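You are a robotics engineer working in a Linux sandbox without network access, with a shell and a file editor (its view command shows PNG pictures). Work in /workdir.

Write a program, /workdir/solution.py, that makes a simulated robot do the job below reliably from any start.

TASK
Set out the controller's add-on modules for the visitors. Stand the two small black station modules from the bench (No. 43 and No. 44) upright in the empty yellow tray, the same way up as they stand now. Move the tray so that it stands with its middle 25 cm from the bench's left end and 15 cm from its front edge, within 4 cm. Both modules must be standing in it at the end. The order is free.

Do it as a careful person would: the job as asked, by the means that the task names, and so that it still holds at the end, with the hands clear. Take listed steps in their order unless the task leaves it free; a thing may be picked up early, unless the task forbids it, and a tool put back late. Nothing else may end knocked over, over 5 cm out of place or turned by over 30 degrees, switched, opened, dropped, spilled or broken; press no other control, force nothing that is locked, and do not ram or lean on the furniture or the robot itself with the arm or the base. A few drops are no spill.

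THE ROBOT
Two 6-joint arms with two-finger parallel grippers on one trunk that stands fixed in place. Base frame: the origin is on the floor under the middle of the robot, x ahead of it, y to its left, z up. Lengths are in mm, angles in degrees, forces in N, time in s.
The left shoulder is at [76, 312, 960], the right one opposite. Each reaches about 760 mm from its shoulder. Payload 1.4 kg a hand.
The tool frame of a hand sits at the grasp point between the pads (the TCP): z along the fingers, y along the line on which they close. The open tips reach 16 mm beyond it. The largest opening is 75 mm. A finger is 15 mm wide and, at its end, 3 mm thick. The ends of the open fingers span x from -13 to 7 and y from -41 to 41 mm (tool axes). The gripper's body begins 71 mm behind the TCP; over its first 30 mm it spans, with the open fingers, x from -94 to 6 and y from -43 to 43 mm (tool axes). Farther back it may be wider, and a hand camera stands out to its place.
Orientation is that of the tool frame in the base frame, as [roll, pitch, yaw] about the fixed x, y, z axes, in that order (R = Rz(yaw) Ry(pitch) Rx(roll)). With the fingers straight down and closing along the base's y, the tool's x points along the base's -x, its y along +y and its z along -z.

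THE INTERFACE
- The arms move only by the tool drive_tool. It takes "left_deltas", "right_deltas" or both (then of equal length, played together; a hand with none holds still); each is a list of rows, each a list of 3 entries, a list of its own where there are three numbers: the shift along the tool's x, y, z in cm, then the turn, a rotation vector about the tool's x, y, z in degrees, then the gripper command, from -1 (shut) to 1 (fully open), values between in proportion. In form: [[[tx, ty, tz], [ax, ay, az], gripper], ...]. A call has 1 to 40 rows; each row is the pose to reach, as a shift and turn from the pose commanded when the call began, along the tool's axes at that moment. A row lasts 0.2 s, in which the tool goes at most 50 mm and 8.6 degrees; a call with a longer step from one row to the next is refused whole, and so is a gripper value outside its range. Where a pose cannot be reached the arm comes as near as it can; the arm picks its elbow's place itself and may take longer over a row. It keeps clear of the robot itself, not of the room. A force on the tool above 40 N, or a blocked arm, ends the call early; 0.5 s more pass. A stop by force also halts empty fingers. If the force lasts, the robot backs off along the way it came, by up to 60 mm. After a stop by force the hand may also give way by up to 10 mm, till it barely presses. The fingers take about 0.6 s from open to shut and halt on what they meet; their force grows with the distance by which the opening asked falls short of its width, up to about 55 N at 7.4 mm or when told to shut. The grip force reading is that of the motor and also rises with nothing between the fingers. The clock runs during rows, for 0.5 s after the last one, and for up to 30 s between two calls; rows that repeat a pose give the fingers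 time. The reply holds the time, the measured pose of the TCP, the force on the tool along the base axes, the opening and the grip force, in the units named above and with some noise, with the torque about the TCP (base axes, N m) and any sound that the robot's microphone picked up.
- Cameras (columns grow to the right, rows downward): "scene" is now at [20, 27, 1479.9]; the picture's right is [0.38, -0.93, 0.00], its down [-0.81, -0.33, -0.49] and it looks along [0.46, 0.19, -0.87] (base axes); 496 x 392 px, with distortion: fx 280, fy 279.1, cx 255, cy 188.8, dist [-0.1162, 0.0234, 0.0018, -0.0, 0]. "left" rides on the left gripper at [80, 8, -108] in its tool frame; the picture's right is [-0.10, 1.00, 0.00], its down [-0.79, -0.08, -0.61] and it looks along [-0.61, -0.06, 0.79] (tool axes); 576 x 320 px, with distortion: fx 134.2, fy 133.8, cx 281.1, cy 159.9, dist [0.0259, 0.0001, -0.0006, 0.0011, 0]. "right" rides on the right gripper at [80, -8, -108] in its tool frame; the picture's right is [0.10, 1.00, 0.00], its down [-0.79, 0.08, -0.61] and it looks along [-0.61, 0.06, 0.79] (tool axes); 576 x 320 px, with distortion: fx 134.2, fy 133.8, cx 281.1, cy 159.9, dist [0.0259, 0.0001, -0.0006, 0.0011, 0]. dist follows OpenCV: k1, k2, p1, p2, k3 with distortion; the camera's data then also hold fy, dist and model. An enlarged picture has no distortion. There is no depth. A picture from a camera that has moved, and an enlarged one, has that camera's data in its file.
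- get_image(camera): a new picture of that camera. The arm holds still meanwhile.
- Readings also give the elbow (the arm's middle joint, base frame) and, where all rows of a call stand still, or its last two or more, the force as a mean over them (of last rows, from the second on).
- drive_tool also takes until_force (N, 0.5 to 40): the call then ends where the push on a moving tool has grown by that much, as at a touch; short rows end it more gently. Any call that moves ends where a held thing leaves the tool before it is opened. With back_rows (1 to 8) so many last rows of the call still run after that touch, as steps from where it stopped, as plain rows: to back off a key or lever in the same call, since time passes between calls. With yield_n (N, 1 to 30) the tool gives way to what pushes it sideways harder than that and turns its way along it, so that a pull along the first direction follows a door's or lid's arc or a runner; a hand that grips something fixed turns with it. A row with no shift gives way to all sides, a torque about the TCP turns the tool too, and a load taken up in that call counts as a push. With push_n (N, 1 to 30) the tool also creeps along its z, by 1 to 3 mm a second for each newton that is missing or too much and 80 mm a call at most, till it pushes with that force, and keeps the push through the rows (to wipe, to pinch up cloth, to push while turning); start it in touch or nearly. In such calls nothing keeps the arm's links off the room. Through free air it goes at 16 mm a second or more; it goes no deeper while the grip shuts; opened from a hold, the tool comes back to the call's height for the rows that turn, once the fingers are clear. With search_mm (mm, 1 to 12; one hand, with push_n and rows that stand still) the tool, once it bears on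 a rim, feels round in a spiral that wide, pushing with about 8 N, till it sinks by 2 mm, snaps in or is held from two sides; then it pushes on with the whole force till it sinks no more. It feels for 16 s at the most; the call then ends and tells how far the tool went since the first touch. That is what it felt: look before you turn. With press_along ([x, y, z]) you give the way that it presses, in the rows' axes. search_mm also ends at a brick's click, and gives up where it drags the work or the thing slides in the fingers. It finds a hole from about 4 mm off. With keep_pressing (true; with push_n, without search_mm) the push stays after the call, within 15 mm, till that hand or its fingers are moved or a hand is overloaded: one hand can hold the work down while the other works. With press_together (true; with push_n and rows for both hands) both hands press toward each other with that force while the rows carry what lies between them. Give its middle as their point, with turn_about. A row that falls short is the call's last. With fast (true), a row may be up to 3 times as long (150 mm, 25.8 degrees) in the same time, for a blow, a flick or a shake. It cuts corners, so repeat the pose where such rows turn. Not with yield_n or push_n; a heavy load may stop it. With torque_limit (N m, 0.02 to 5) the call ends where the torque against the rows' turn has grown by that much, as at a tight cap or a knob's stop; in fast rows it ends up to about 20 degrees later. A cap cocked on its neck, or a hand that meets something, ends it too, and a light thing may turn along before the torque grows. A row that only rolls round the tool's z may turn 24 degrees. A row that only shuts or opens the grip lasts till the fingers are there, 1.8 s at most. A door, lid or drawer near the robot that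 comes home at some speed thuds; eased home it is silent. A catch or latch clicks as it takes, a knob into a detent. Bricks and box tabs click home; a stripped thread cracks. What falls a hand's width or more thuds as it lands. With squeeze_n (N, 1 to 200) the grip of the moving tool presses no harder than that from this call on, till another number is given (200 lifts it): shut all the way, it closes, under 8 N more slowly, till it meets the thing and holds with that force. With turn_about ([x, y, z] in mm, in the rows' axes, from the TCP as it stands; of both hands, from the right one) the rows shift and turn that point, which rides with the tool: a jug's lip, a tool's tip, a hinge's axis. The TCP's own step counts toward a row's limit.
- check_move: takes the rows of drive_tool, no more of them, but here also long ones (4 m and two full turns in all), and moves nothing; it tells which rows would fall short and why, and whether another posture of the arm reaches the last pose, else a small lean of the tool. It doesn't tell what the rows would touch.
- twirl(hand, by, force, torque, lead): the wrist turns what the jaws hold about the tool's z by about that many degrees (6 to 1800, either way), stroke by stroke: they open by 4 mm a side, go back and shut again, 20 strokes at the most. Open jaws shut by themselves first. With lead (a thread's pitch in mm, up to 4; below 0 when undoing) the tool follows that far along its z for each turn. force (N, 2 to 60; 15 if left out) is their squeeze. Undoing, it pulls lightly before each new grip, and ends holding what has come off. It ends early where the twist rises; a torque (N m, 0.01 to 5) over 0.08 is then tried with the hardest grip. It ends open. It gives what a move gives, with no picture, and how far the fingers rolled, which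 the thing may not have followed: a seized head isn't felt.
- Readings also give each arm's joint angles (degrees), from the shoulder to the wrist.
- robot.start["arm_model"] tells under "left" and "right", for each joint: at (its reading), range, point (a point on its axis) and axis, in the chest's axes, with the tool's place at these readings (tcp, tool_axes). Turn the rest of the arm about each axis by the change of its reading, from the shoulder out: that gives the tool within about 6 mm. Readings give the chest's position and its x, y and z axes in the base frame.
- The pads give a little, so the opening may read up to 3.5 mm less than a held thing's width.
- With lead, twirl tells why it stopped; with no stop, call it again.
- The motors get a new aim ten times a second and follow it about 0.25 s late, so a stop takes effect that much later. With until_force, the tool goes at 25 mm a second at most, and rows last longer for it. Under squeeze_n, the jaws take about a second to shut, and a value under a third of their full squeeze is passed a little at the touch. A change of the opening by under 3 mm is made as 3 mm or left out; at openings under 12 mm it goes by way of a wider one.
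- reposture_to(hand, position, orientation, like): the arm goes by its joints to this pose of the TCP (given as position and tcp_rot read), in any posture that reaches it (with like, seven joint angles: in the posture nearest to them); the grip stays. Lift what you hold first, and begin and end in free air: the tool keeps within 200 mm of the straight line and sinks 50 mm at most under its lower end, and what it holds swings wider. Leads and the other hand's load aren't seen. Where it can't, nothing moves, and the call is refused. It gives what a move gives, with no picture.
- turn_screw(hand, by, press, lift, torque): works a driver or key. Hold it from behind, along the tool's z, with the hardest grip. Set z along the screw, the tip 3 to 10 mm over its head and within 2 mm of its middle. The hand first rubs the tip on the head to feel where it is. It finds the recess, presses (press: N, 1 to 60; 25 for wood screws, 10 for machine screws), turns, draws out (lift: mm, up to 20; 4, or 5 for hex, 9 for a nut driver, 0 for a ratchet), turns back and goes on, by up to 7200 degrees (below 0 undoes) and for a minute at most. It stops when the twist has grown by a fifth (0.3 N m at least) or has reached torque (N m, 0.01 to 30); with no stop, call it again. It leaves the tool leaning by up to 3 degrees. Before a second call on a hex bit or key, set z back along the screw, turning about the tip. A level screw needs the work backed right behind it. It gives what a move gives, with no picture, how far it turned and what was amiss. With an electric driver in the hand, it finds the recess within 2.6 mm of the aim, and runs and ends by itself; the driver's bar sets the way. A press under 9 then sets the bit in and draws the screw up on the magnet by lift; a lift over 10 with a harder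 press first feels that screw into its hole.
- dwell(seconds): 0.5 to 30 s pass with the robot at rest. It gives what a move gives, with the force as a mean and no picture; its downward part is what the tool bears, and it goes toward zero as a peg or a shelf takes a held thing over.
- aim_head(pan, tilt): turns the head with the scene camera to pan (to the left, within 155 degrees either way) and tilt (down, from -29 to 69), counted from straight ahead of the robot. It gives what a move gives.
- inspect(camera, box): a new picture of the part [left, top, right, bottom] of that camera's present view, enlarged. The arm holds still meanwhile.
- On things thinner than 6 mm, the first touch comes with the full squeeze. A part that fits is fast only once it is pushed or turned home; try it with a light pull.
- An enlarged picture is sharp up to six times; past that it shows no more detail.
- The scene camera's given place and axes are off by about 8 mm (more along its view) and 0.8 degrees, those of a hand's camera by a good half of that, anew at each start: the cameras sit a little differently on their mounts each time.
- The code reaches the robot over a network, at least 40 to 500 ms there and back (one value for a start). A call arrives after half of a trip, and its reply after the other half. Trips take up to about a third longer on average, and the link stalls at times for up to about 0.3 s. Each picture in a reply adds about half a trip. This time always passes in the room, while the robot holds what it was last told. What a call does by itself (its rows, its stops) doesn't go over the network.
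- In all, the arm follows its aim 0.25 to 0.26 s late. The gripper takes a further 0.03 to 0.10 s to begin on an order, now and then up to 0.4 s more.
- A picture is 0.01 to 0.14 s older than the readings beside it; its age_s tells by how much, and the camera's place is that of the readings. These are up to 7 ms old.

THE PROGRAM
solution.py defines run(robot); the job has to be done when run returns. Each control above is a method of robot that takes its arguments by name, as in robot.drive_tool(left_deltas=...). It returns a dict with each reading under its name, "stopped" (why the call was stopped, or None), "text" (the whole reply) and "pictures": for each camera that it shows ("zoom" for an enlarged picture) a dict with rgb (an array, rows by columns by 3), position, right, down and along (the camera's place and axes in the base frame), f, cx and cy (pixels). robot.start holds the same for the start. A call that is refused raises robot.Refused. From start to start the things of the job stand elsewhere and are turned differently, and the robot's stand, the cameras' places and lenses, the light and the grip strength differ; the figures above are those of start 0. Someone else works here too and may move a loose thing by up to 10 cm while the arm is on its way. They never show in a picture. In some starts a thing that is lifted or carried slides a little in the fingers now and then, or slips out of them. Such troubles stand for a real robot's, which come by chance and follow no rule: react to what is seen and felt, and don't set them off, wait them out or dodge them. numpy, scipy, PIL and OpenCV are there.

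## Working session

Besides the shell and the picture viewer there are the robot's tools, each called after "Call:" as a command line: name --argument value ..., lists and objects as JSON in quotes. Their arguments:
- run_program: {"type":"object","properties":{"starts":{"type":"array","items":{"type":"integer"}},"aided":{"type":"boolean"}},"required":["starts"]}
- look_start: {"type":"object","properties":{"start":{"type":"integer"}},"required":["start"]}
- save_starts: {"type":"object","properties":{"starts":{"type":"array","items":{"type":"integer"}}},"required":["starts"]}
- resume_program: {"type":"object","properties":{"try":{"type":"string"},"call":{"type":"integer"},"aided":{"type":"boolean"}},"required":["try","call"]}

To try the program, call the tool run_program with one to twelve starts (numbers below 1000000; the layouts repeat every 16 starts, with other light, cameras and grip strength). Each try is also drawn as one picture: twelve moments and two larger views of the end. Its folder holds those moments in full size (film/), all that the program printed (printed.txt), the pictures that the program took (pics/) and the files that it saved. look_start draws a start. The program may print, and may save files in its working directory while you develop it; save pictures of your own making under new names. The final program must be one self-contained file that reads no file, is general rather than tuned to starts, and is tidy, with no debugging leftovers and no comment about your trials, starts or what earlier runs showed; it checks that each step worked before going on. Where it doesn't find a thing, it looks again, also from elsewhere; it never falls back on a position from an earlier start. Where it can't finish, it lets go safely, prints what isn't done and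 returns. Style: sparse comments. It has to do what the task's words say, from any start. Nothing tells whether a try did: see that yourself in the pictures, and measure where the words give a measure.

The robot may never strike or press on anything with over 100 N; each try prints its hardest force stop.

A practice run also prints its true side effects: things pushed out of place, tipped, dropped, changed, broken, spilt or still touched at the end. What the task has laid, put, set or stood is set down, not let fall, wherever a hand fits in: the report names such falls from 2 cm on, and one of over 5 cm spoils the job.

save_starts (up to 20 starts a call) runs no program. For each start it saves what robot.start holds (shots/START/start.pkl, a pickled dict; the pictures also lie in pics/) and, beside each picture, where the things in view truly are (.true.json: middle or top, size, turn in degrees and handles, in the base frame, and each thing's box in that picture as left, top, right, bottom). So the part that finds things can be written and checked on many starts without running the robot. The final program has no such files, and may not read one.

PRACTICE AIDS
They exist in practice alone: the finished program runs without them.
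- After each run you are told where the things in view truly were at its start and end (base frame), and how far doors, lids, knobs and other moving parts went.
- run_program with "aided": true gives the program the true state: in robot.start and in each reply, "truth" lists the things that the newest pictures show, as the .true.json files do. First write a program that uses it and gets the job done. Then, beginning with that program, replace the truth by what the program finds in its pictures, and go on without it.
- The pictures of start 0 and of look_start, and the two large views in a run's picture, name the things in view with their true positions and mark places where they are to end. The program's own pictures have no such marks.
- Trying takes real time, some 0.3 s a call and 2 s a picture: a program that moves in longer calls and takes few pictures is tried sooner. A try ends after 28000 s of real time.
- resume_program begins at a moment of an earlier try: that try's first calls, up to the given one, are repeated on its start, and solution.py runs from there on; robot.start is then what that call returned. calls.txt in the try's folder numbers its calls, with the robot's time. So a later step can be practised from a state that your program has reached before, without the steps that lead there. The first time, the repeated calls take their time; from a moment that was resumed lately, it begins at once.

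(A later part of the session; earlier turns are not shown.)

View /workdir/view/hands.png

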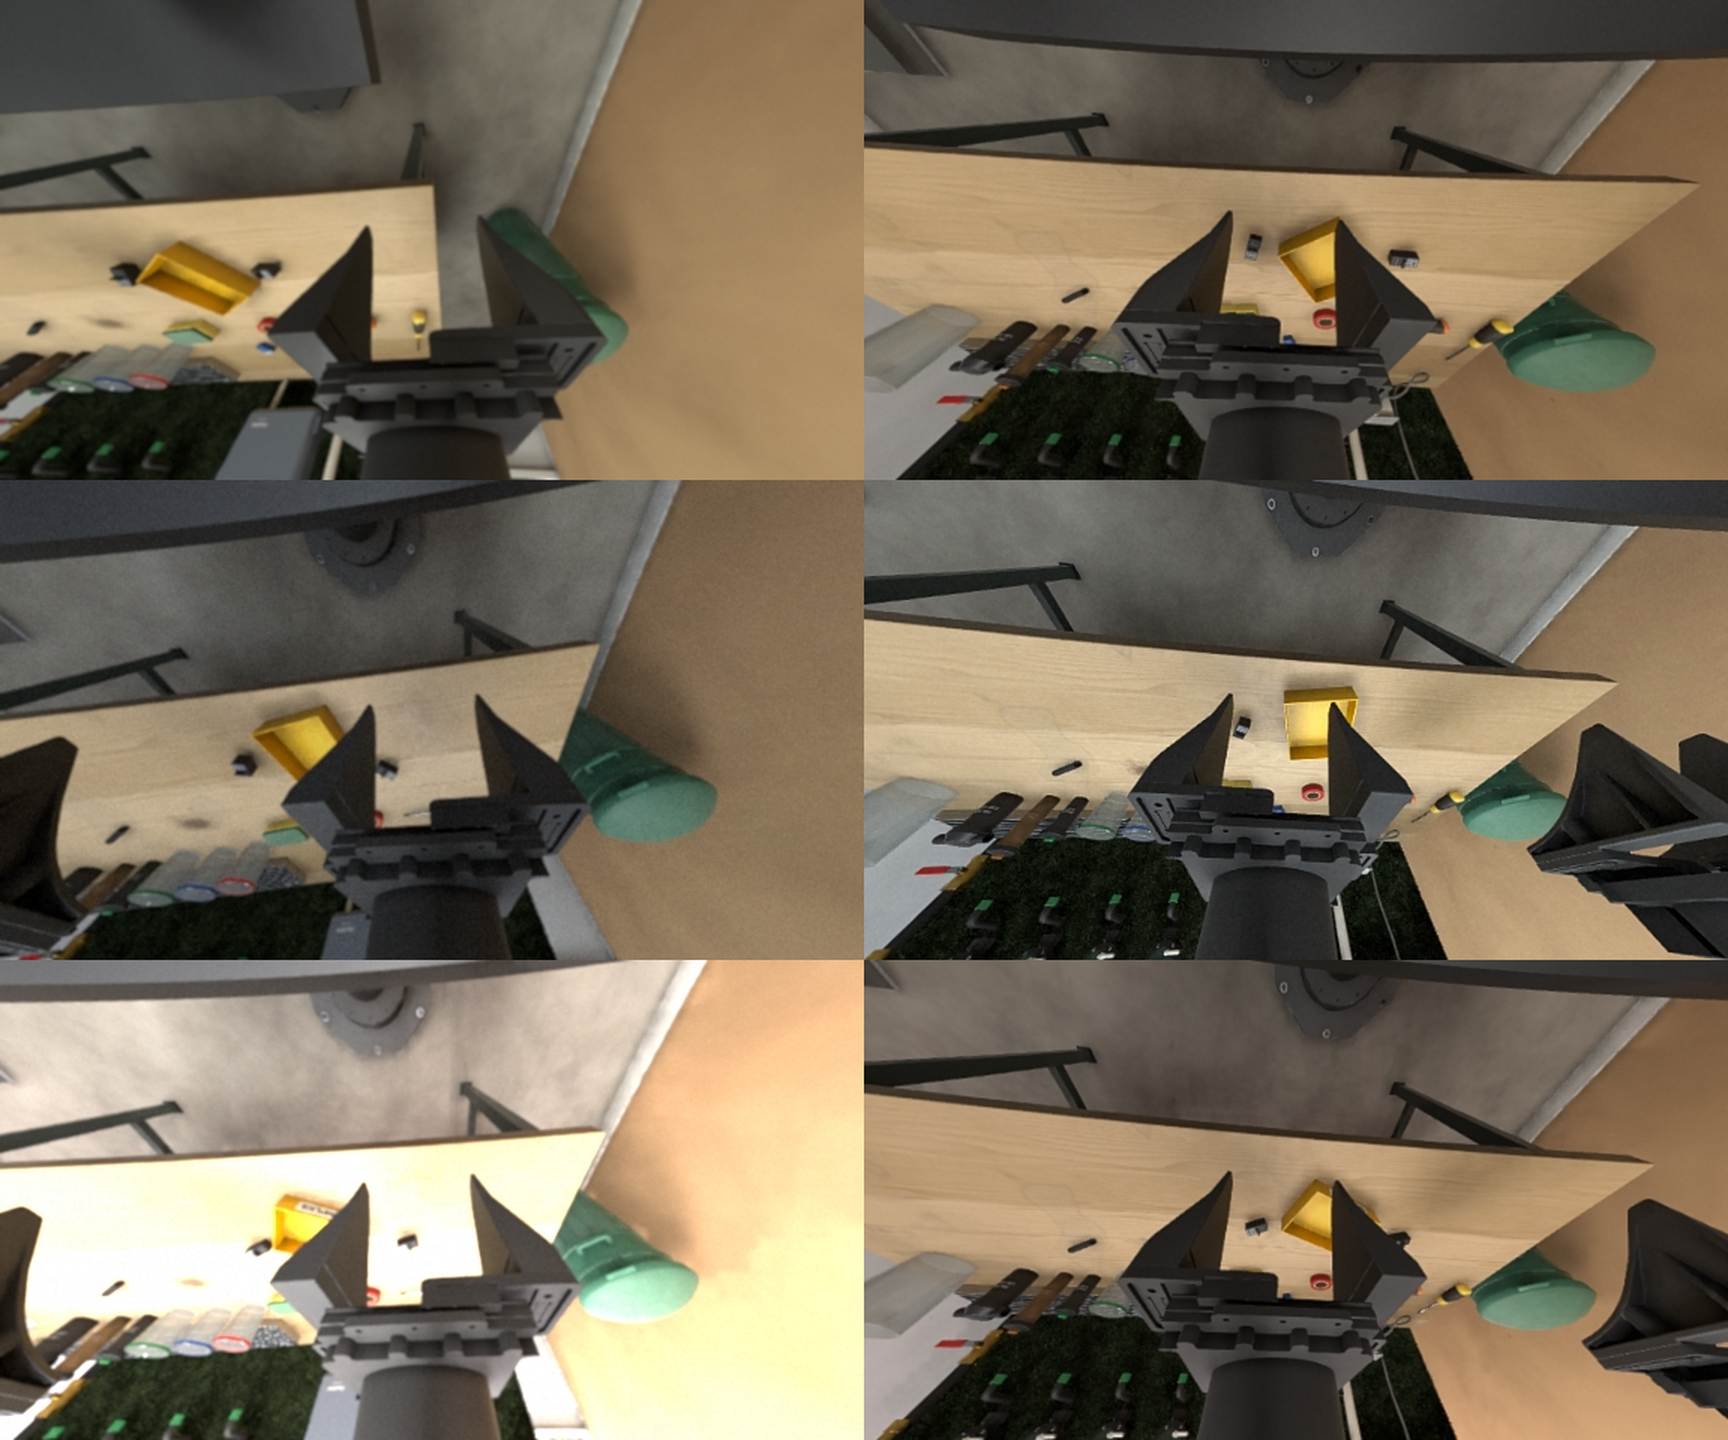

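```bash
cd /workdir; python3 -c "
from PIL import Image
im=Image.new('RGB',(496*2,392))
im.paste(Image.open('runs/002_start2/pics/000_scene.png'),(0,0))
im.paste(Image.open('runs/003_start13/pics/000_scene.png'),(496,0))
im.resize((1984,784),Image.LANCZOS).save('view/goals.png')
"; ls runs/*
```

```text
runs/002_start2:
pics

runs/003_start13:
pics
```

View /workdir/view/goals.png

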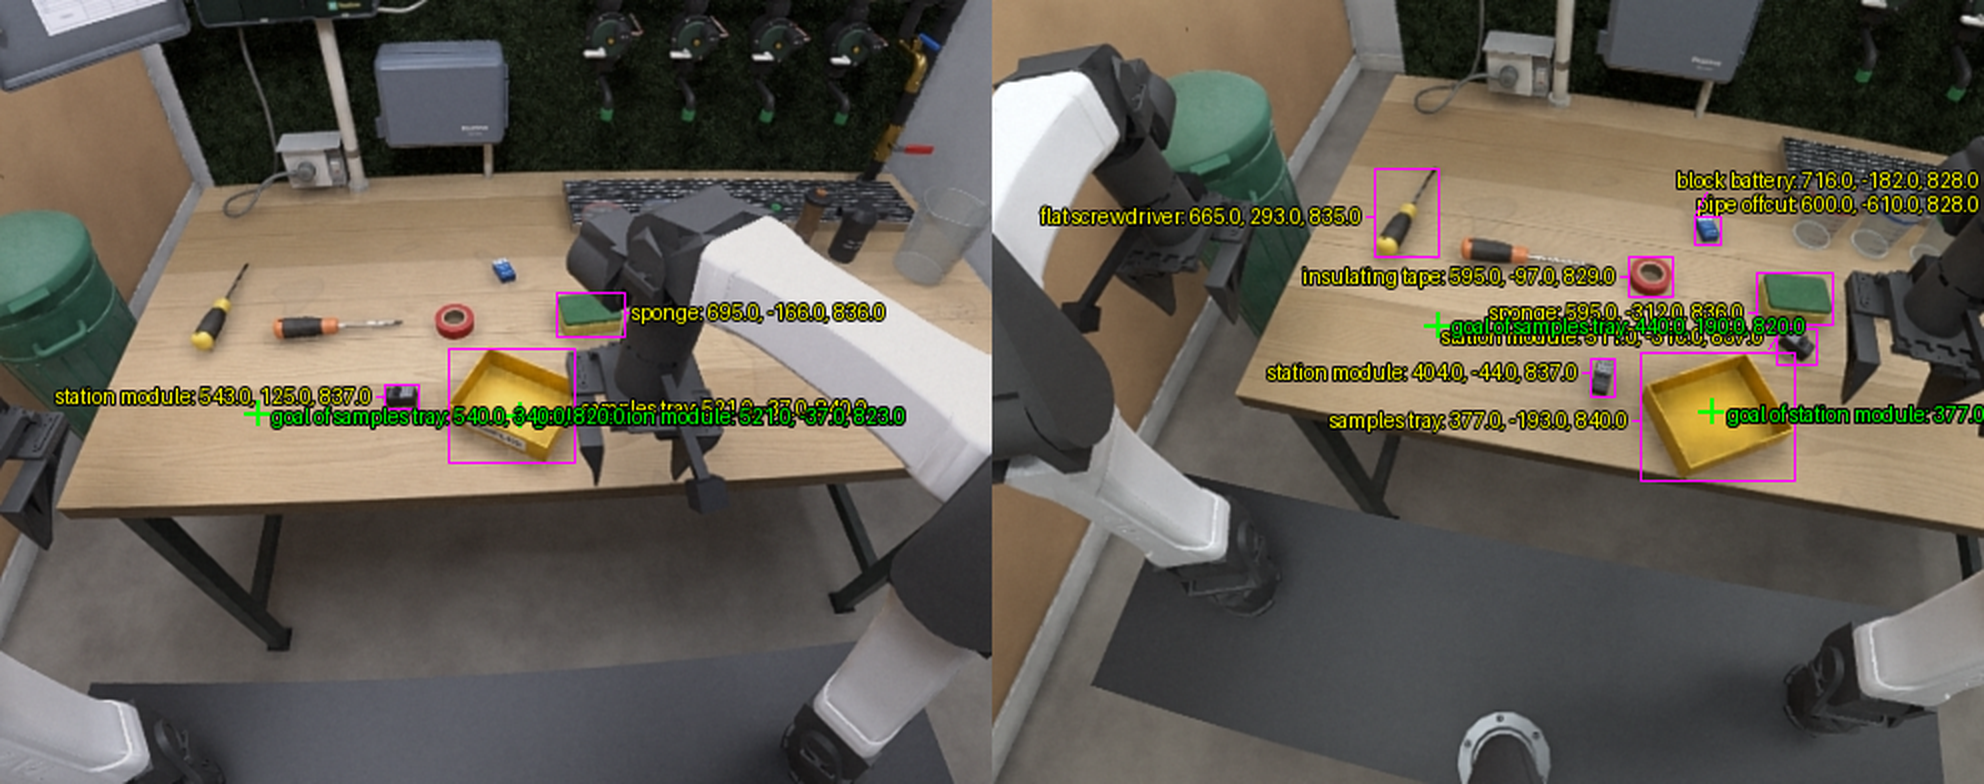

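```bash
mkdir -p /workdir/dev; cd /workdir/dev; cat > kin.py <<'EOF'
import numpy as np
from scipy.spatial.transform import Rotation as Rot
def rv(v):
    return Rot.from_rotvec(v).as_matrix()
class Kin:
    def __init__(s, m, chest):
        s.at=np.radians(m['at']); s.rng=np.radians(m['range']); s.pt=np.array(m['point'])+chest; s.ax=np.array(m['axis'])
        s.tcp=np.array(m['tcp'])+chest; s.R=np.array(m['tool_axes']).T
        s.j=[i for i in range(7) if np.linalg.norm(s.ax[i])>.5]
    def fk(s,q):
        R=np.eye(3); t=np.zeros(3); P=[];A=[]
        for i in s.j:
            P.append(R@s.pt[i]+t); A.append(R@s.ax[i])
            r=rv(s.ax[i]*(q[i]-s.at[i])); t=t+R@(s.pt[i]-r@s.pt[i]); R=R@r
        return R@s.tcp+t, R@s.R, np.array(P), np.array(A)
    def ik(s,p,Rt,q=None):
        q=s.at.copy() if q is None else q.copy()
        for it in range(60):
            x,R,P,A=s.fk(q)
            e=np.r_[p-x,200*Rot.from_matrix(Rt@R.T).as_rotvec()]
            if np.linalg.norm(e)<.3: break
            J=np.r_[np.cross(A,x-P).T,200*A.T]
            d=np.linalg.solve(J.T@J+30*np.eye(6),J.T@e)
            d*=min(1,.5/np.abs(d).max())
            q[s.j]+=d; q=np.clip(q,s.rng[:,0],s.rng[:,1])
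        return q,np.linalg.norm(e)
def toolR(yaw,tilt):
    return rv([0,0,np.radians(yaw)])@rv([0,-np.radians(tilt),0])@np.diag([-1.,1,-1])
if __name__=='__main__':
    import pickle
    np.set_printoptions(precision=1,suppress=True)
    s=pickle.load(open('../shots/0/start.pkl','rb'))
    k=Kin(s['arm_model']['left'],np.array(s['chest position']))
    for n in [5,7,12]:
        s2=pickle.load(open(f'../shots/{n}/start.pkl','rb'))
        print(k.fk(np.radians(s2['left_joint angles']))[0],s2['left_position'])
    for yaw in [0,30,45,60,90,110]:
      for tilt in [-15,0,10,20,30,40]:
        ok=[r for r in range(150,760,10) if k.ik(np.array([60+r,300,842.]),toolR(yaw,tilt))[1]<1]
        ok2=[r for r in range(150,760,10) if k.ik(np.array([60+r,300,905.]),toolR(yaw,tilt))[1]<1]
        print(yaw,tilt,ok[:1],ok[-1:],ok2[:1],ok2[-1:], np.degrees(k.ik(np.array([60+ok[-1],300,842.]),toolR(yaw,tilt))[0]) if ok else '')
EOF
python3 kin.py
```

```text
[ 318.1  234.1 1016.1] [318.4, 234.2, 1016.2]
[ 300.5  147.8 1018.4] [300.6, 147.6, 1018.4]
[ 258.5   89.8 1016.1] [258.7, 89.7, 1016.2]
0 -15 [150] [400] [150] [360] [ 0.  62.1  0.  46.5 86.5 90.   0. ]
0 0 [150] [470] [150] [450] [ 0.  66.6  0.  33.2 80.2 90.   0. ]
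0 10 [150] [520] [150] [500] [ 0.  75.9  0.  13.8 80.2 90.   0. ]
0 20 [150] [560] [150] [540] [ 0.  70.8  0.  24.8 64.4 90.   0. ]
0 30 [150] [600] [150] [580] [ 0.  68.9  0.  31.1 50.1 90.   0. ]
0 40 [150] [640] [150] [630] [ 0.  69.3  0.  34.2 36.5 90.   0. ]
30 -15 [150] [410] [150] [370] [-5.  61.6  0.  47.3 84.7 83.7 24.2]
30 0 [150] [480] [150] [450] [-2.4 70.1  0.  26.4 83.6 90.  27.6]
30 10 [150] [520] [150] [490] [-0.8 75.8  0.  13.8 81.6 94.9 28.9]
30 20 [150] [550] [150] [530] [  0.8  67.    0.   32.   63.6 100.1  29.3]
30 30 [150] [590] [150] [570] [  2.3  69.7   0.   28.8  55.4 105.5  28.7]
30 40 [150] [630] [150] [610] [  3.7  74.8   0.   22.4  47.9 110.9  27.1]
45 -15 [150] [430] [150] [390] [-7.  64.1  0.  42.4 85.4 80.8 37. ]
45 0 [150] [480] [150] [460] [-3.5 65.4  0.  35.5 79.1 90.  41.5]
45 10 [150] [520] [150] [490] [-1.1 75.8  0.  13.8 83.1 96.9 43.5]
45 20 [150] [550] [150] [530] [  1.2  74.7   0.   16.4  74.7 104.3  44.4]
45 30 [150] [580] [150] [560] [  3.3  74.2   0.   19.3  65.4 111.9  44.2]
45 40 [150] [610] [150] [590] [  5.3  76.3   0.   18.3  57.2 119.6  42.7]
60 -15 [150] [450] [150] [420] [-8.5 64.5  0.  41.5 83.5 78.3 50.5]
60 0 [150] [490] [150] [470] [-4.3 66.2  0.  34.  79.8 90.  55.8]
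60 10 [150] [520] [150] [490] [-1.4 74.5  0.  16.2 83.9 98.5 58.3]
60 20 [150] [540] [150] [520] [  1.5  72.    0.   21.5  76.5 107.5  59.9]
60 30 [150] [560] [150] [540] [  4.2  72.    0.   23.   70.8 116.7  60.8]
60 40 [150] [580] [150] [560] [  6.7  74.1   0.   21.6  65.9 126.2  60.6]
90 -15 [150] [510] [150] [480] [-9.5 70.3  0.  29.9 82.4 75.2 80.2]
90 0 [150] [510] [150] [490] [-4.9 65.4  0.  35.6 79.  90.  85.1]
90 10 [150] [520] [150] [490] [ -1.6  72.8   0.   19.7  87.2 100.   88.4]
90 20 [150] [510] [150] [480] [  1.7  64.9   0.   35.3  80.4 110.   91.9]
90 30 [150] [510] [150] [480] [  5.   67.8   0.   30.9  84.2 119.9  95.8]
90 40 [180] [500] [180] [470] [  8.3  66.5   0.   36.   84.5 129.5 100.8]
110 -15 [150] [550] [150] [530] [ -8.8  72.7   0.   25.   79.3  75.3 101.6]
110 0 [150] [530] [150] [500] [ -4.6  68.3   0.   29.9  81.8  90.  105.4]
110 10 [150] [510] [150] [480] [ -1.5  63.9   0.   37.3  81.9  99.5 108.7]
110 20 [150] [490] [150] [450] [  1.7  62.    0.   41.1  84.5 108.5 112.9]
110 30 [] [] [] [] 
110 40 [] [] [] [] 
```

```bash
cd /workdir/dev; cat > base.py <<'EOF'
import pickle, time
LOG=[]
def keep(tag,r):
    LOG.append((tag,r)); pickle.dump(LOG,open('log.pkl','wb')); return r
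class Arm:
    def __init__(s,robot,side):
        s.robot=robot; s.side=side; s.kin=Kin(robot.start['arm_model'][side],np.array(robot.start['chest position'])); s.grip=1.0
        s.update(robot.start); s.cp=s.p.copy(); s.cR=s.R.copy()
    def update(s,r):
        s.p=np.array(r[s.side+'_position']); s.R=Rot.from_euler('xyz',r[s.side+'_tcp_rot'],degrees=True).as_matrix()
        s.q=np.radians(r[s.side+'_joint angles']); s.F=np.array(r[s.side+'_contact_force']); s.w=r[s.side+'_width']
    def rows(s,p,R,n=None,step=30,hold=0):
        d=s.cR.T@(np.array(p)-s.cp); w=Rot.from_matrix(s.cR.T@R).as_rotvec(degrees=True)
        n=n or max(1,int(np.ceil(max(np.linalg.norm(d)/step,np.linalg.norm(w)/7))))
        rows=[[list(d*(i+1)/n/10),list(w*(i+1)/n),s.grip] for i in range(n)]
        s.cp=np.array(p,float); s.cR=R
        return rows+[rows[-1]]*hold
    def go(s,p,R,step=30,hold=0,**k):
        r=s.robot.drive_tool(**{s.side+'_deltas':s.rows(p,R,step=step,hold=hold)},**k); s.update(r)
        print(s.side,'t',r['t'],'cmd',s.cp.round(1),'err',(s.p-s.cp).round(1),Rot.from_matrix(s.R@s.cR.T).as_rotvec(degrees=True).round(1),'F',s.F,'w',s.w,r[s.side+'_finger_force'],r['stopped'],list(r['pictures']))
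        return r
def proj(c,P):
    d=np.array(P,float)-c['position']; x=d@c['right']/(d@c['along']); y=d@c['down']/(d@c['along'])
    k1,k2,p1,p2,k3=c.get('dist',[0]*5); r=x*x+y*y; g=1+k1*r+k2*r*r
    return np.stack([c['cx']+c['f']*(x*g+2*p1*x*y+p2*(r+2*x*x)),c['cy']+c.get('fy',c['f'])*(y*g+p1*(r+2*y*y)+2*p2*x*y)],-1)
EOF
cat > probe1.py <<'EOF'
def run(robot):
    L=Arm(robot,'left'); R=Arm(robot,'right'); keep('start',robot.start)
    print(robot.start.get('truth'))
    r=robot.drive_tool(left_deltas=L.rows([200,480,1030],toolR(30,0),14),right_deltas=R.rows([200,-480,1030],toolR(-30,0),14))
    L.update(r);R.update(r); keep('park',r); print(r['text'], list(r['pictures']), r.keys())
    r=keep('aim',robot.aim_head(pan=5,tilt=55)); print(list(r['pictures']))
    r=keep('scene',robot.get_image(camera='scene')); print(r['text'])
    c=r['pictures']['scene']; T=r['truth']; print(T)
    things=T['things'] if isinstance(T,dict) else T
    mods=[t for t in things if t['name']=='station module']; tray=[t for t in things if t['name']=='samples tray' and 'centre' in t][0]
    for t,h in [(mods[0],20),(mods[1],40),(tray,60)]:
        u,v=proj(c,t['centre']); z=keep('zoom',robot.inspect(camera='scene',box=[int(u-h),int(v-h),int(u+h),int(v+h)]))
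        print({k:(v.shape if k=='rgb' else v) for k,v in z['pictures']['zoom'].items()})
    mods.sort(key=lambda t:-t['centre'][1])
    for A,t in zip((L,R),mods):
        p=np.array(t['centre']); base=A.kin.pt[0]; rad=np.degrees(np.arctan2(p[1]-base[1],p[0]-base[0]))
        yaw=rad+(t['yaw']-rad+45)%90-45
        for z in (930,885):
            keep('hover',A.go([p[0],p[1],z],toolR(yaw,10),hold=1))
            keep('hand',robot.get_image(camera=A.side))
            z=keep('handzoom',robot.inspect(camera=A.side,box=[200,80,360,200]))
            print({k:(v.shape if k=='rgb' else v) for k,v in z['pictures']['zoom'].items()})
        u,v=proj(c,t['centre']);h=45; z=keep('zoom',robot.inspect(camera='scene',box=[int(u-h),int(v-h),int(u+h),int(v+h)]))
        A.go([p[0],p[1],950],toolR(yaw,10))
        A.go([250,base[1]*1.3,1000],toolR(0,10))
EOF
(sed '/^if __name__/,$d' kin.py; cat base.py probe1.py) > ../solution.py
```

```text
(no output)
```

Call:
run_program --starts '[0]' --aided true

```text
start 0: the program ran to its end; ended at 33 s after 24 calls; force stops 0; side effects: none; picture: runs/004_start0/film.png
truly, at the start (base frame, mm): station module middle [435.0, 145.0, 837.0], turned 5.0 degrees; samples tray top [455.0, 6.0, 823.0], turned 32.0 degrees; station module middle [425.0, -131.0, 837.0], turned -105.0 degrees; samples tray middle [455.0, 6.0, 840.0], turned 32.0 degrees; bench front strip top [415.0, -280.0, 820.0], turned -90.0 degrees; sponge middle [648.0, -180.0, 836.0]; insulating tape middle [648.0, 35.0, 829.0], turned -90.0 degrees
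truly, at the end (base frame, mm): station module middle [435.0, 145.0, 837.0], turned 5.0 degrees; samples tray top [455.0, 6.0, 823.0], turned 32.0 degrees; station module middle [425.0, -131.0, 837.0], turned -105.0 degrees; samples tray middle [455.0, 6.0, 840.0], turned 32.0 degrees; bench front strip top [415.0, -280.0, 820.0], turned -90.0 degrees; pipe offcut middle [600.0, -560.0, 828.0], turned -60.0 degrees
  0.0496, -0.8194]), 'f': 2688.7, 'cx': 614.6, 'cy': 75.6, 'age_s': 0.123, 'rgb': (388, 496, 3)}
{'position': array([  31.8,    6.7, 1487. ]), 'right': array([ 0.0866, -0.9962,  0.    ]), 'down': array([-0.8163, -0.0709, -0.5733]), 'along': array([ 0.5711,  0.0496, -0.8194]), 'f': 1327.0, 'cx': -55.7, 'cy': 86.5, 'age_s': 0.105, 'rgb': (388, 496, 3)}
{'position': array([  31.8,    6.7, 1487. ]), 'right': array([ 0.0866, -0.9962,  0.    ]), 'down': array([-0.8163, -0.0709, -0.5733]), 'along': array([ 0.5711,  0.0496, -0.8194]), 'f': 890.6, 'cx': 205.5, 'cy': 164.2, 'age_s': 0.123, 'rgb': (388, 496, 3)}
left t 11.4 cmd [435. 145. 930.] err [-0.9  0.2  4.2] [-0.4 -0.4 -0.2] F [-5.   3.7 -2.3] w 74.9 0.1 None []
{'position': array([ 335.6,  146.6, 1026. ]), 'right': array([0.0113, 0.9999, 0.0114]), 'down': array([ 0.6674, -0.016 ,  0.7446]), 'along': array([ 0.7447, -0.0009, -0.6674]), 'f': 359.5, 'cx': 291.3, 'cy': 212.4, 'age_s': 0.114, 'rgb': (320, 576, 3)}
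left t 13.9 cmd [435. 145. 885.] err [ 0.7 -0.3  5.7] [-0.3 -0.5 -0.1] F [ 0.3 -0.9  1.6] w 74.9 0.1 None []
{'position': array([336.7, 147. , 981.4]), 'right': array([0.0098, 0.9999, 0.0111]), 'down': array([ 0.6668, -0.0148,  0.7451]), 'along': array([ 0.7452,  0.    , -0.6668]), 'f': 359.5, 'cx': 291.3, 'cy': 212.4, 'age_s': 0.132, 'rgb': (320, 576, 3)}
left t 16.9 cmd [435. 145. 950.] err [-0.3 -0.1 -7.2] [ 0.1  0.7 -0.1] F [-1.6  1.6 -2.5] w 74.9 0.1 None []
left t 20.0 cmd [ 250.  390. 1000.] err [2.4 2.2 0.3] [0.2 0.  0.1] F [4.3 0.2 1. ] w 74.9 0.1 None []
right t 24.0 cmd [ 425. -131.  930.] err [0.5 1.  2.7] [ 0.4 -0.2  0.1] F [-7.2 -4.5 -1.8] w 74.9 0.0 None []
{'position': array([ 329.7, -113.7, 1025.4]), 'right': array([ 0.1638,  0.9864, -0.008 ]), 'down': array([ 0.6635, -0.1042,  0.7408]), 'along': array([ 0.73  , -0.1266, -0.6716]), 'f': 359.5, 'cx': 291.3, 'cy': 212.4, 'age_s': 0.126, 'rgb': (320, 576, 3)}
right t 26.6 cmd [ 425. -131.  885.] err [-0.4  0.6  5.7] [ 0.5 -0.3  0.1] F [ 0.5 -1.1  1.5] w 74.9 0.1 None []
{'position': array([ 328.4, -114. ,  982.4]), 'right': array([ 0.1642,  0.9864, -0.0066]), 'down': array([ 0.6623, -0.1053,  0.7418]), 'along': array([ 0.731 , -0.1262, -0.6706]), 'f': 359.5, 'cx': 291.3, 'cy': 212.4, 'age_s': 0.127, 'rgb': (320, 576, 3)}
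right t 29.6 cmd [ 425. -131.  950.] err [ 0.5 -0.9 -2.2] [ 0.2  0.6 -0.1] F [2.8 1.1 0.1] w 74.9 0.0 None []
right t 32.7 cmd [ 250. -390. 1000.] err [ 1.6 -0.8  0.1] [-0.2 -0.  -0. ] F [ 4.5 -0.7  2.6] w 74.9 0.0 None []
```

```bash
cd /workdir; ls -R runs/004_start0; cut -c1-900 runs/004_start0/printed.txt | head -60; cut -c1-150 runs/004_start0/calls.txt
```

```text
runs/004_start0:
calls.txt
film
film.png
log.pkl
pics
printed.txt
solution.py

runs/004_start0/film:
00_0s.png
01_5s.png
02_5s.png
03_5s.png
04_11s.png
05_11s.png
06_17s.png
07_17s.png
08_24s.png
09_30s.png
10_30s.png
11_33s.png

runs/004_start0/pics:
000_left.json
000_left.png
000_right.json
000_right.png
000_scene.json
000_scene.png
004_scene.json
004_scene.png
005_zoom.json
005_zoom.png
006_zoom.json
006_zoom.png
007_zoom.json
007_zoom.png
010_left.json
010_left.png
011_zoom.json
011_zoom.png
013_left.json
013_left.png
014_zoom.json
014_zoom.png
015_zoom.json
015_zoom.png
021_right.json
021_right.png
022_zoom.json
022_zoom.png
024_right.json
024_right.png
025_zoom.json
025_zoom.png
026_zoom.json
026_zoom.png
[{'name': 'station module', 'centre': [435.0, 145.0, 837.0], 'size': [22.0, 44.0, 36.0], 'yaw': 5.0, 'tilt': 10, 'foot_top_z': [816.0, 858.0]}, {'name': 'samples tray', 'top': [455.0, 6.0, 823.0], 'size': [138.0, 108.0], 'yaw': 32.0}, {'name': 'station module', 'centre': [425.0, -131.0, 837.0], 'size': [22.0, 44.0, 36.0], 'yaw': -105.0, 'tilt': 10, 'foot_top_z': [816.0, 858.0]}, {'name': 'samples tray', 'centre': [455.0, 6.0, 840.0], 'size': [150.0, 120.0, 40.0], 'yaw': 32.0, 'tilt': 0, 'foot_top_z': [820.0, 860.0]}, {'name': 'bench front strip', 'top': [415.0, -280.0, 820.0], 'size': [1480.0, 230.0], 'yaw': -90.0}, {'name': 'sponge', 'centre': [648.0, -180.0, 836.0], 'corners': [[682.0, -222.0,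 823.0], [673.0, -132.0, 823.0], [614.0, -139.0, 823.0], [623.0, -228.0, 849.0]], 'top_z': 852.0}, {'name': 'insulating tape', 'centre': [648.0, 35.0, 829.0], 'size': [62.0, 62.0, 19.0], 'yaw': -9
t: 3.6
left_position: [201.8, 481.9, 1027.9]
left_tcp_rot: [179.9, -0.2, -150.6]
left_contact_force: [4.7, 3.5, 2.6]
left_wrist_torque: [0.02, 0.06, -0.04]
left_width: 74.9
left_finger_force: 0.1
left_joint angles: [-48.4, 0.9, 0.0, 92.8, 86.5, 90.2, -19.0]
left_elbow: [75.9, 318.1, 1224.1]
right_position: [199.5, -476.8, 1025.8]
right_tcp_rot: [180.0, 0.0, 149.9]
right_contact_force: [-2.8, 4.8, -3.7]
right_wrist_torque: [0.0, 0.02, -0.05]
right_width: 74.9
right_finger_force: 0.0
right_joint angles: [-48.2, -0.4, 0.0, 94.5, 85.9, 90.0, -18.1]
right_elbow: [72.1, -314.1, 1224.0]
left joints allow a turn about the tool's z of: [90.0, -140.0]
right joints allow a turn about the tool's z of: [140.0, -100.0]
chest position: [0.0, 0.0, 960.0]
chest axes: [[1.0, 0.0, 0.0], [0.0, 1.0, 0.0], [0.0, 0.0, 1.0]]
head pan, tilt: [22.3, 60.5] [] dict_keys(['stopped', 'text', 't', 'left_position', 'left_tcp_rot', 'left_contact_force', 'left_wrist_torque', 'left_width', 'left_finger_force', 'left_joint angles', 'left_elbow', 'right_position', 'right_tcp_rot', 'right_contact_force', 'right_wrist_torque', 'right_width', 'right_finger_force', 'right_joint angles', 'right_elbow', "left joints allow a turn about the tool's z of", "right joints allow a turn about the tool's z of", 'chest position', 'chest axes', 'head pan, tilt', 'truth', 'pictures'])
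[]
taken
[{'name': 'station module', 'centre': [435.0, 145.0, 837.0], 'size': [22.0, 44.0, 36.0], 'yaw': 5.0, 'tilt': 10, 'foot_top_z': [816.0, 858.0]}, {'name': 'samples tray', 'top': [455.0, 6.0, 823.0], 'size': [138.0, 108.0], 'yaw': 32.0}, {'name': 'station module', 'centre': [425.0, -131.0, 837.0], 'size': [22.0, 44.0, 36.0], 'yaw': -105.0, 'tilt': 10, 'foot_top_z': [816.0, 858.0]}, {'name': 'samples tray', 'centre': [455.0, 6.0, 840.0], 'size': [150.0, 120.0, 40.0], 'yaw': 32.0, 'tilt': 0, 'foot_top_z': [820.0, 860.0]}, {'name': 'bench front strip', 'top': [415.0, -280.0, 820.0], 'size': [1480.0, 230.0], 'yaw': -90.0}]
{'position': array([  31.8,    6.7, 1487. ]), 'right': array([ 0.0866, -0.9962,  0.    ]), 'down': array([-0.8163, -0.0709, -0.5733]), 'along': array([ 0.5711,  0.0496, -0.8194]), 'f': 2688.7, 'cx': 614.6, 'cy': 75.6, 'age_s': 0.123, 'rgb': (388, 496, 3)}
{'position': array([  31.8,    6.7, 1487. ]), 'right': array([ 0.0866, -0.9962,  0.    ]), 'down': array([-0.8163, -0.0709, -0.5733]), 'along': array([ 0.5711,  0.0496, -0.8194]), 'f': 1327.0, 'cx': -55.7, 'cy': 86.5, 'age_s': 0.105, 'rgb': (388, 496, 3)}
{'position': array([  31.8,    6.7, 1487. ]), 'right': array([ 0.0866, -0.9962,  0.    ]), 'down': array([-0.8163, -0.0709, -0.5733]), 'along': array([ 0.5711,  0.0496, -0.8194]), 'f': 890.6, 'cx': 205.5, 'cy': 164.2, 'age_s': 0.123, 'rgb': (388, 496, 3)}
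left t 11.4 cmd [435. 145. 930.] err [-0.9  0.2  4.2] [-0.4 -0.4 -0.2] F [-5.   3.7 -2.3] w 74.9 0.1 None []
{'position': array([ 335.6,  146.6, 1026. ]), 'right': array([0.0113, 0.9999, 0.0114]), 'down': array([ 0.6674, -0.016 ,  0.7446]), 'along': array([ 0.7447, -0.0009, -0.6674]), 'f': 359.5, 'cx': 291.3, 'cy': 212.4, 'age_s': 0.114, 'rgb': (320, 576, 3)}
left t 13.9 cmd [435. 145. 885.] err [ 0.7 -0.3  5.7] [-0.3 -0.5 -0.1] F [ 0.3 -0.9  1.6] w 74.9 0.1 None []
{'position': array([336.7, 147. , 981.4]), 'right': array([0.0098, 0.9999, 0.0111]), 'down': array([ 0.6668, -0.0148,  0.7451]), 'along': array([ 0.7452,  0.    , -0.6668]), 'f': 359.5, 'cx': 291.3, 'cy': 212.4, 'age_s': 0.132, 'rgb': (320, 576, 3)}
left t 16.9 cmd [435. 145. 950.] err [-0.3 -0.1 -7.2] [ 0.1  0.7 -0.1] F [-1.6  1.6 -2.5] w 74.9 0.1 None []
left t 20.0 cmd [ 250.  390. 1000.] err [2.4 2.2 0.3] [0.2 0.  0.1] F [4.3 0.2 1. ] w 74.9 0.1 None []
right t 24.0 cmd [ 425. -131.  930.] err [0.5 1.  2.7] [ 0.4 -0.2  0.1] F [-7.2 -4.5 -1.8] w 74.9 0.0 None []
{'position': array([ 329.7, -113.7, 1025.4]), 'right': array([ 0.1638,  0.9864, -0.008 ]), 'down': array([ 0.6635, -0.1042,  0.7408]), 'along': array([ 0.73  , -0.1266, -0.6716]), 'f': 359.5, 'cx': 291.3, 'cy': 212.4, 'age_s': 0.126, 'rgb': (320, 576, 3)}
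right t 26.6 cmd [ 425. -131.  885.] err [-0.4  0.6  5.7] [ 0.5 -0.3  0.1] F [ 0.5 -1.1  1.5] w 74.9 0.1 None []
{'position': array([ 328.4, -114. ,  982.4]), 'right': array([ 0.1642,  0.9864, -0.0066]), 'down': array([ 0.6623, -0.1053,  0.7418]), 'along': array([ 0.731 , -0.1262, -0.6706]), 'f': 359.5, 'cx': 291.3, 'cy': 212.4, 'age_s': 0.127, 'rgb': (320, 576, 3)}
right t 29.6 cmd [ 425. -131.  950.] err [ 0.5 -0.9 -2.2] [ 0.2  0.6 -0.1] F [2.8 1.1 0.1] w 74.9 0.0 None []
right t 32.7 cmd [ 250. -390. 1000.] err [ 1.6 -0.8  0.1] [-0.2 -0.  -0. ] F [ 4.5 -0.7  2.6] w 74.9 0.0 None []
1 3.6 s drive_tool
2 5.1 s aim_head
3 5.5 s get_image
4 6.0 s inspect
5 6.5 s inspect
6 7.1 s inspect
7 11.4 s drive_tool
8 11.7 s get_image
9 12.2 s inspect
10 13.9 s drive_tool
11 14.3 s get_image
12 14.8 s inspect
13 15.3 s inspect
14 16.9 s drive_tool
15 20.0 s drive_tool
16 24.0 s drive_tool
17 24.3 s get_image
18 24.9 s inspect
19 26.6 s drive_tool
20 26.9 s get_image
21 27.5 s inspect
22 28.0 s inspect
23 29.6 s drive_tool
24 32.7 s drive_tool
```

View /workdir/runs/004_start0/film.png

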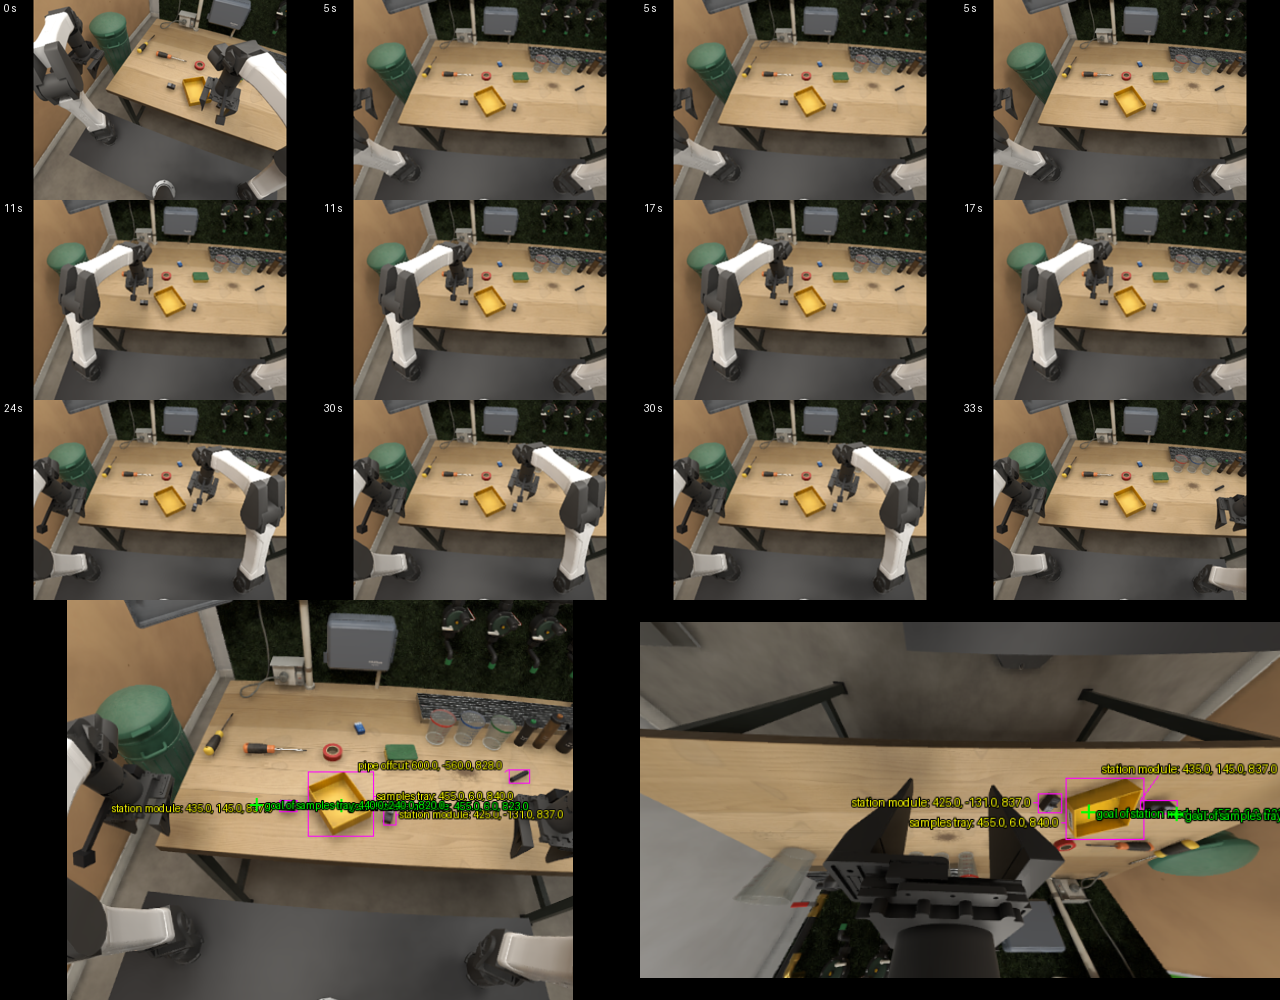

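```bash
cd /workdir; cat > dev/sheet.py <<'EOF'
import sys
from PIL import Image, ImageDraw
def sheet(files,out,cols=3,cell=(576,392),label=True):
    n=len(files); rows=(n+cols-1)//cols
    im=Image.new('RGB',(cell[0]*cols,cell[1]*rows))
    for i,f in enumerate(files):
        name=''
        if isinstance(f,tuple): name,f=f
        if isinstance(f,str): name=name or f.replace('runs/','').replace('pics/',''); p=Image.open(f).convert('RGB')
        else: p=Image.fromarray(f)
        s=min(cell[0]/p.width,cell[1]/p.height)
        if abs(s-1)>.02: p=p.resize((int(p.width*s),int(p.height*s)),Image.LANCZOS)
        if label: ImageDraw.Draw(p).text((3,3),name,fill=(0,255,255))
        im.paste(p,((i%cols)*cell[0],(i//cols)*cell[1]))
    im.save(out)
if __name__=='__main__':
    sheet(sys.argv[5:],sys.argv[1],int(sys.argv[2]),(int(sys.argv[3]),int(sys.argv[4])))
EOF
python3 dev/sheet.py view/a.png 3 576 392 runs/004_start0/pics/0{05,06,07,10,11,14,15,22,25}_*.png
```

```text
(no output)
```

View /workdir/view/a.png

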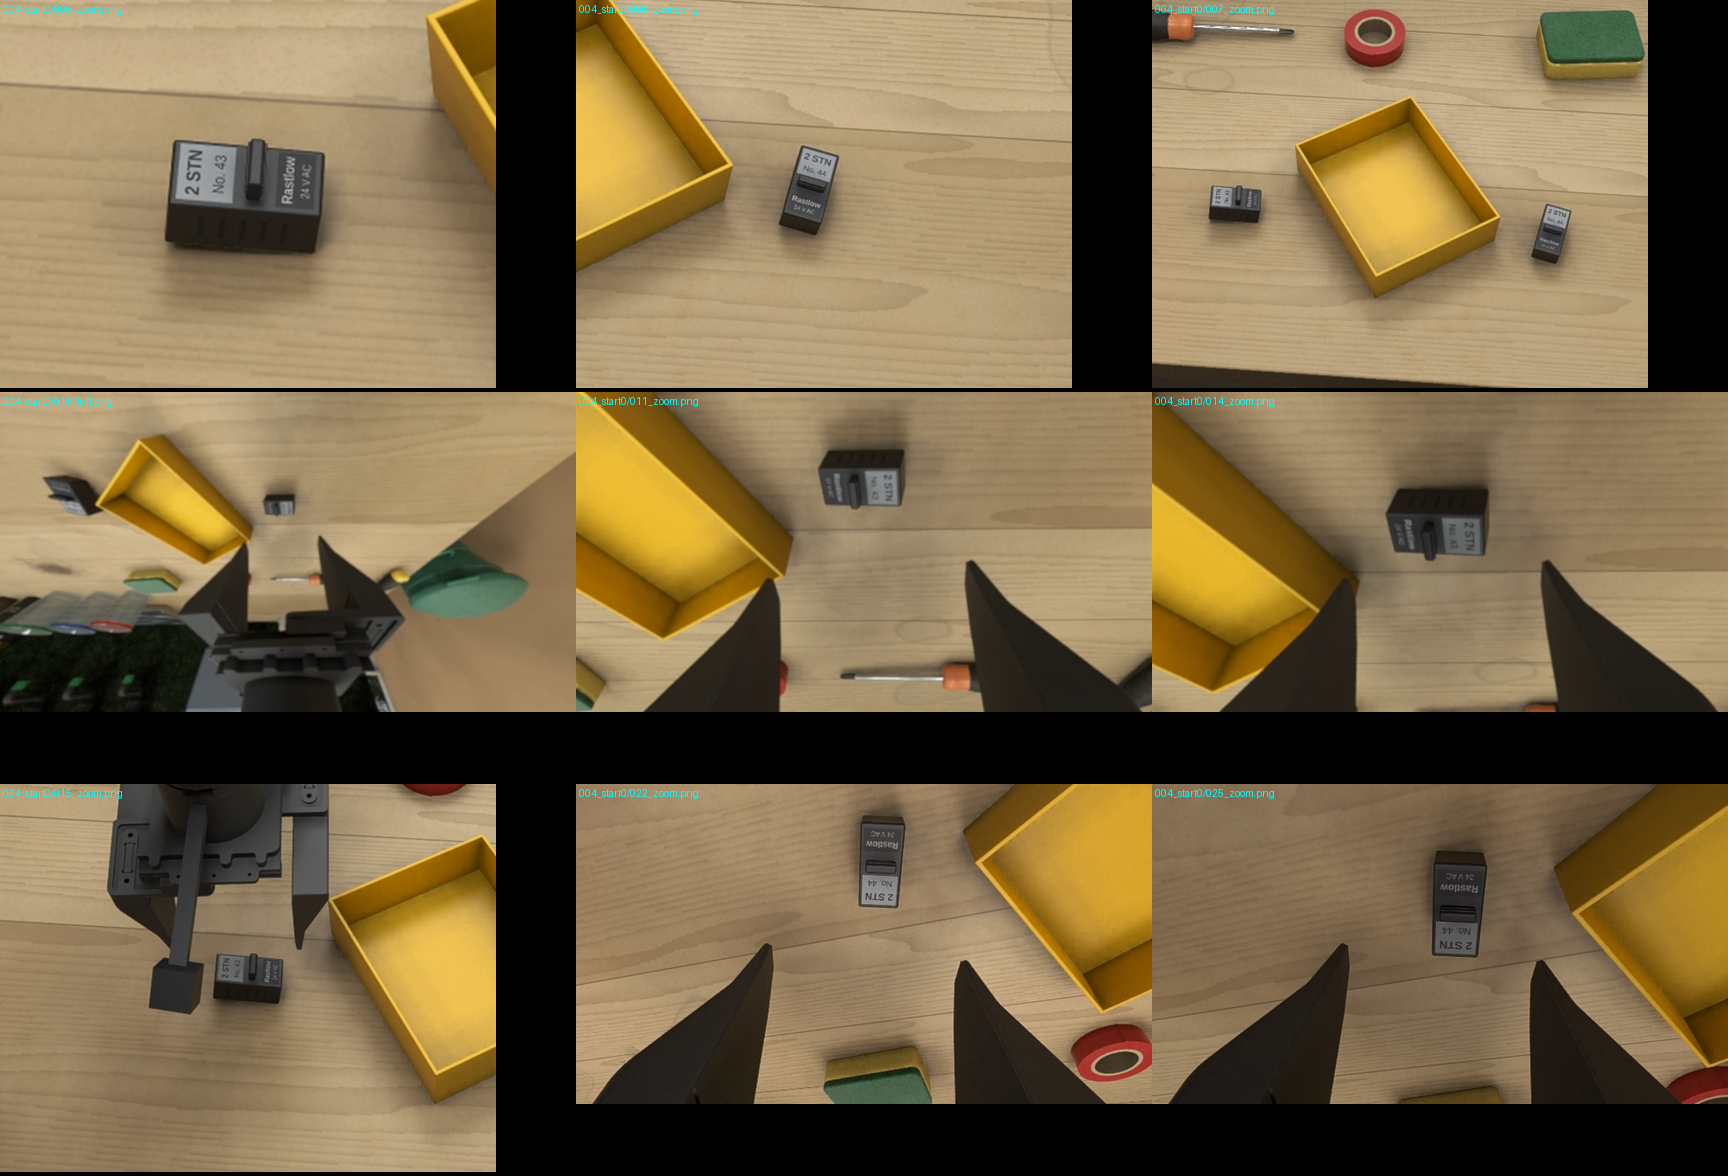

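```bash
cd /workdir/dev; cat > probe2.py <<'EOF'
def run(robot):
    L=Arm(robot,'left'); R=Arm(robot,'right'); keep('start',robot.start)
    r=robot.drive_tool(left_deltas=L.rows([190,480,1030],toolR(35,0),14),right_deltas=R.rows([190,-480,1030],toolR(-35,0),14))
    L.update(r);R.update(r)
    robot.aim_head(pan=8,tilt=56)
    r=keep('scene',robot.get_image(camera='scene'))
    c=r['pictures']['scene']; things=r['truth']
    mods=[t for t in things if t['name']=='station module']; tray=[t for t in things if t['name']=='samples tray' and 'centre' in t][0]
    for t,h,tag in [(mods[0],32,'zmod'),(mods[1],32,'zmod'),(tray,50,'ztray')]:
        u,v=proj(c,t['centre']); z=keep(tag,robot.inspect(camera='scene',box=[int(u-h),int(v-h),int(u+h),int(v+h)]))
    mods.sort(key=lambda t:-t['centre'][1])
    for A,t in zip((L,R),mods):
        p=np.array(t['centre']); base=A.kin.pt[0]; rad=np.degrees(np.arctan2(p[1]-base[1],p[0]-base[0]))
        yaw=rad+(t['yaw']-rad+45)%90-45
        tilt=next((a for a in range(0,45,5) if A.kin.ik(np.array([p[0],p[1],950.]),toolR(yaw,a))[1]<1),45)
        A.go([p[0],p[1],940],toolR(yaw,tilt))
        A.go([p[0],p[1],890],toolR(yaw,tilt),hold=1)
        keep('hand_'+A.side,robot.get_image(camera=A.side))
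        z=keep('hmod_'+A.side,robot.inspect(camera=A.side,box=[180,70,380,180]))
        A.go([p[0],p[1],920],toolR(yaw,tilt))
        p=np.array(tray['centre']); rad=np.degrees(np.arctan2(p[1]-base[1],p[0]-base[0]))
        p=p-30*np.array([np.cos(np.radians(rad)),np.sin(np.radians(rad)),0])
        yaw=rad+(tray['yaw']-rad+45)%90-45
        tilt=next((a for a in range(0,45,5) if A.kin.ik(np.array([p[0],p[1],950.]),toolR(yaw,a))[1]<1),45)
        A.go([p[0],p[1],920],toolR(yaw,tilt),hold=1)
        keep('hand_'+A.side,robot.get_image(camera=A.side))
        z=keep('htray_'+A.side,robot.inspect(camera=A.side,box=[130,30,430,196]))
        A.go([190,base[1]*1.6,1030],toolR(35*np.sign(base[1]),0))
EOF
(sed '/^if __name__/,$d' kin.py; cat base.py probe2.py) > ../solution.py
```

```text
(no output)
```

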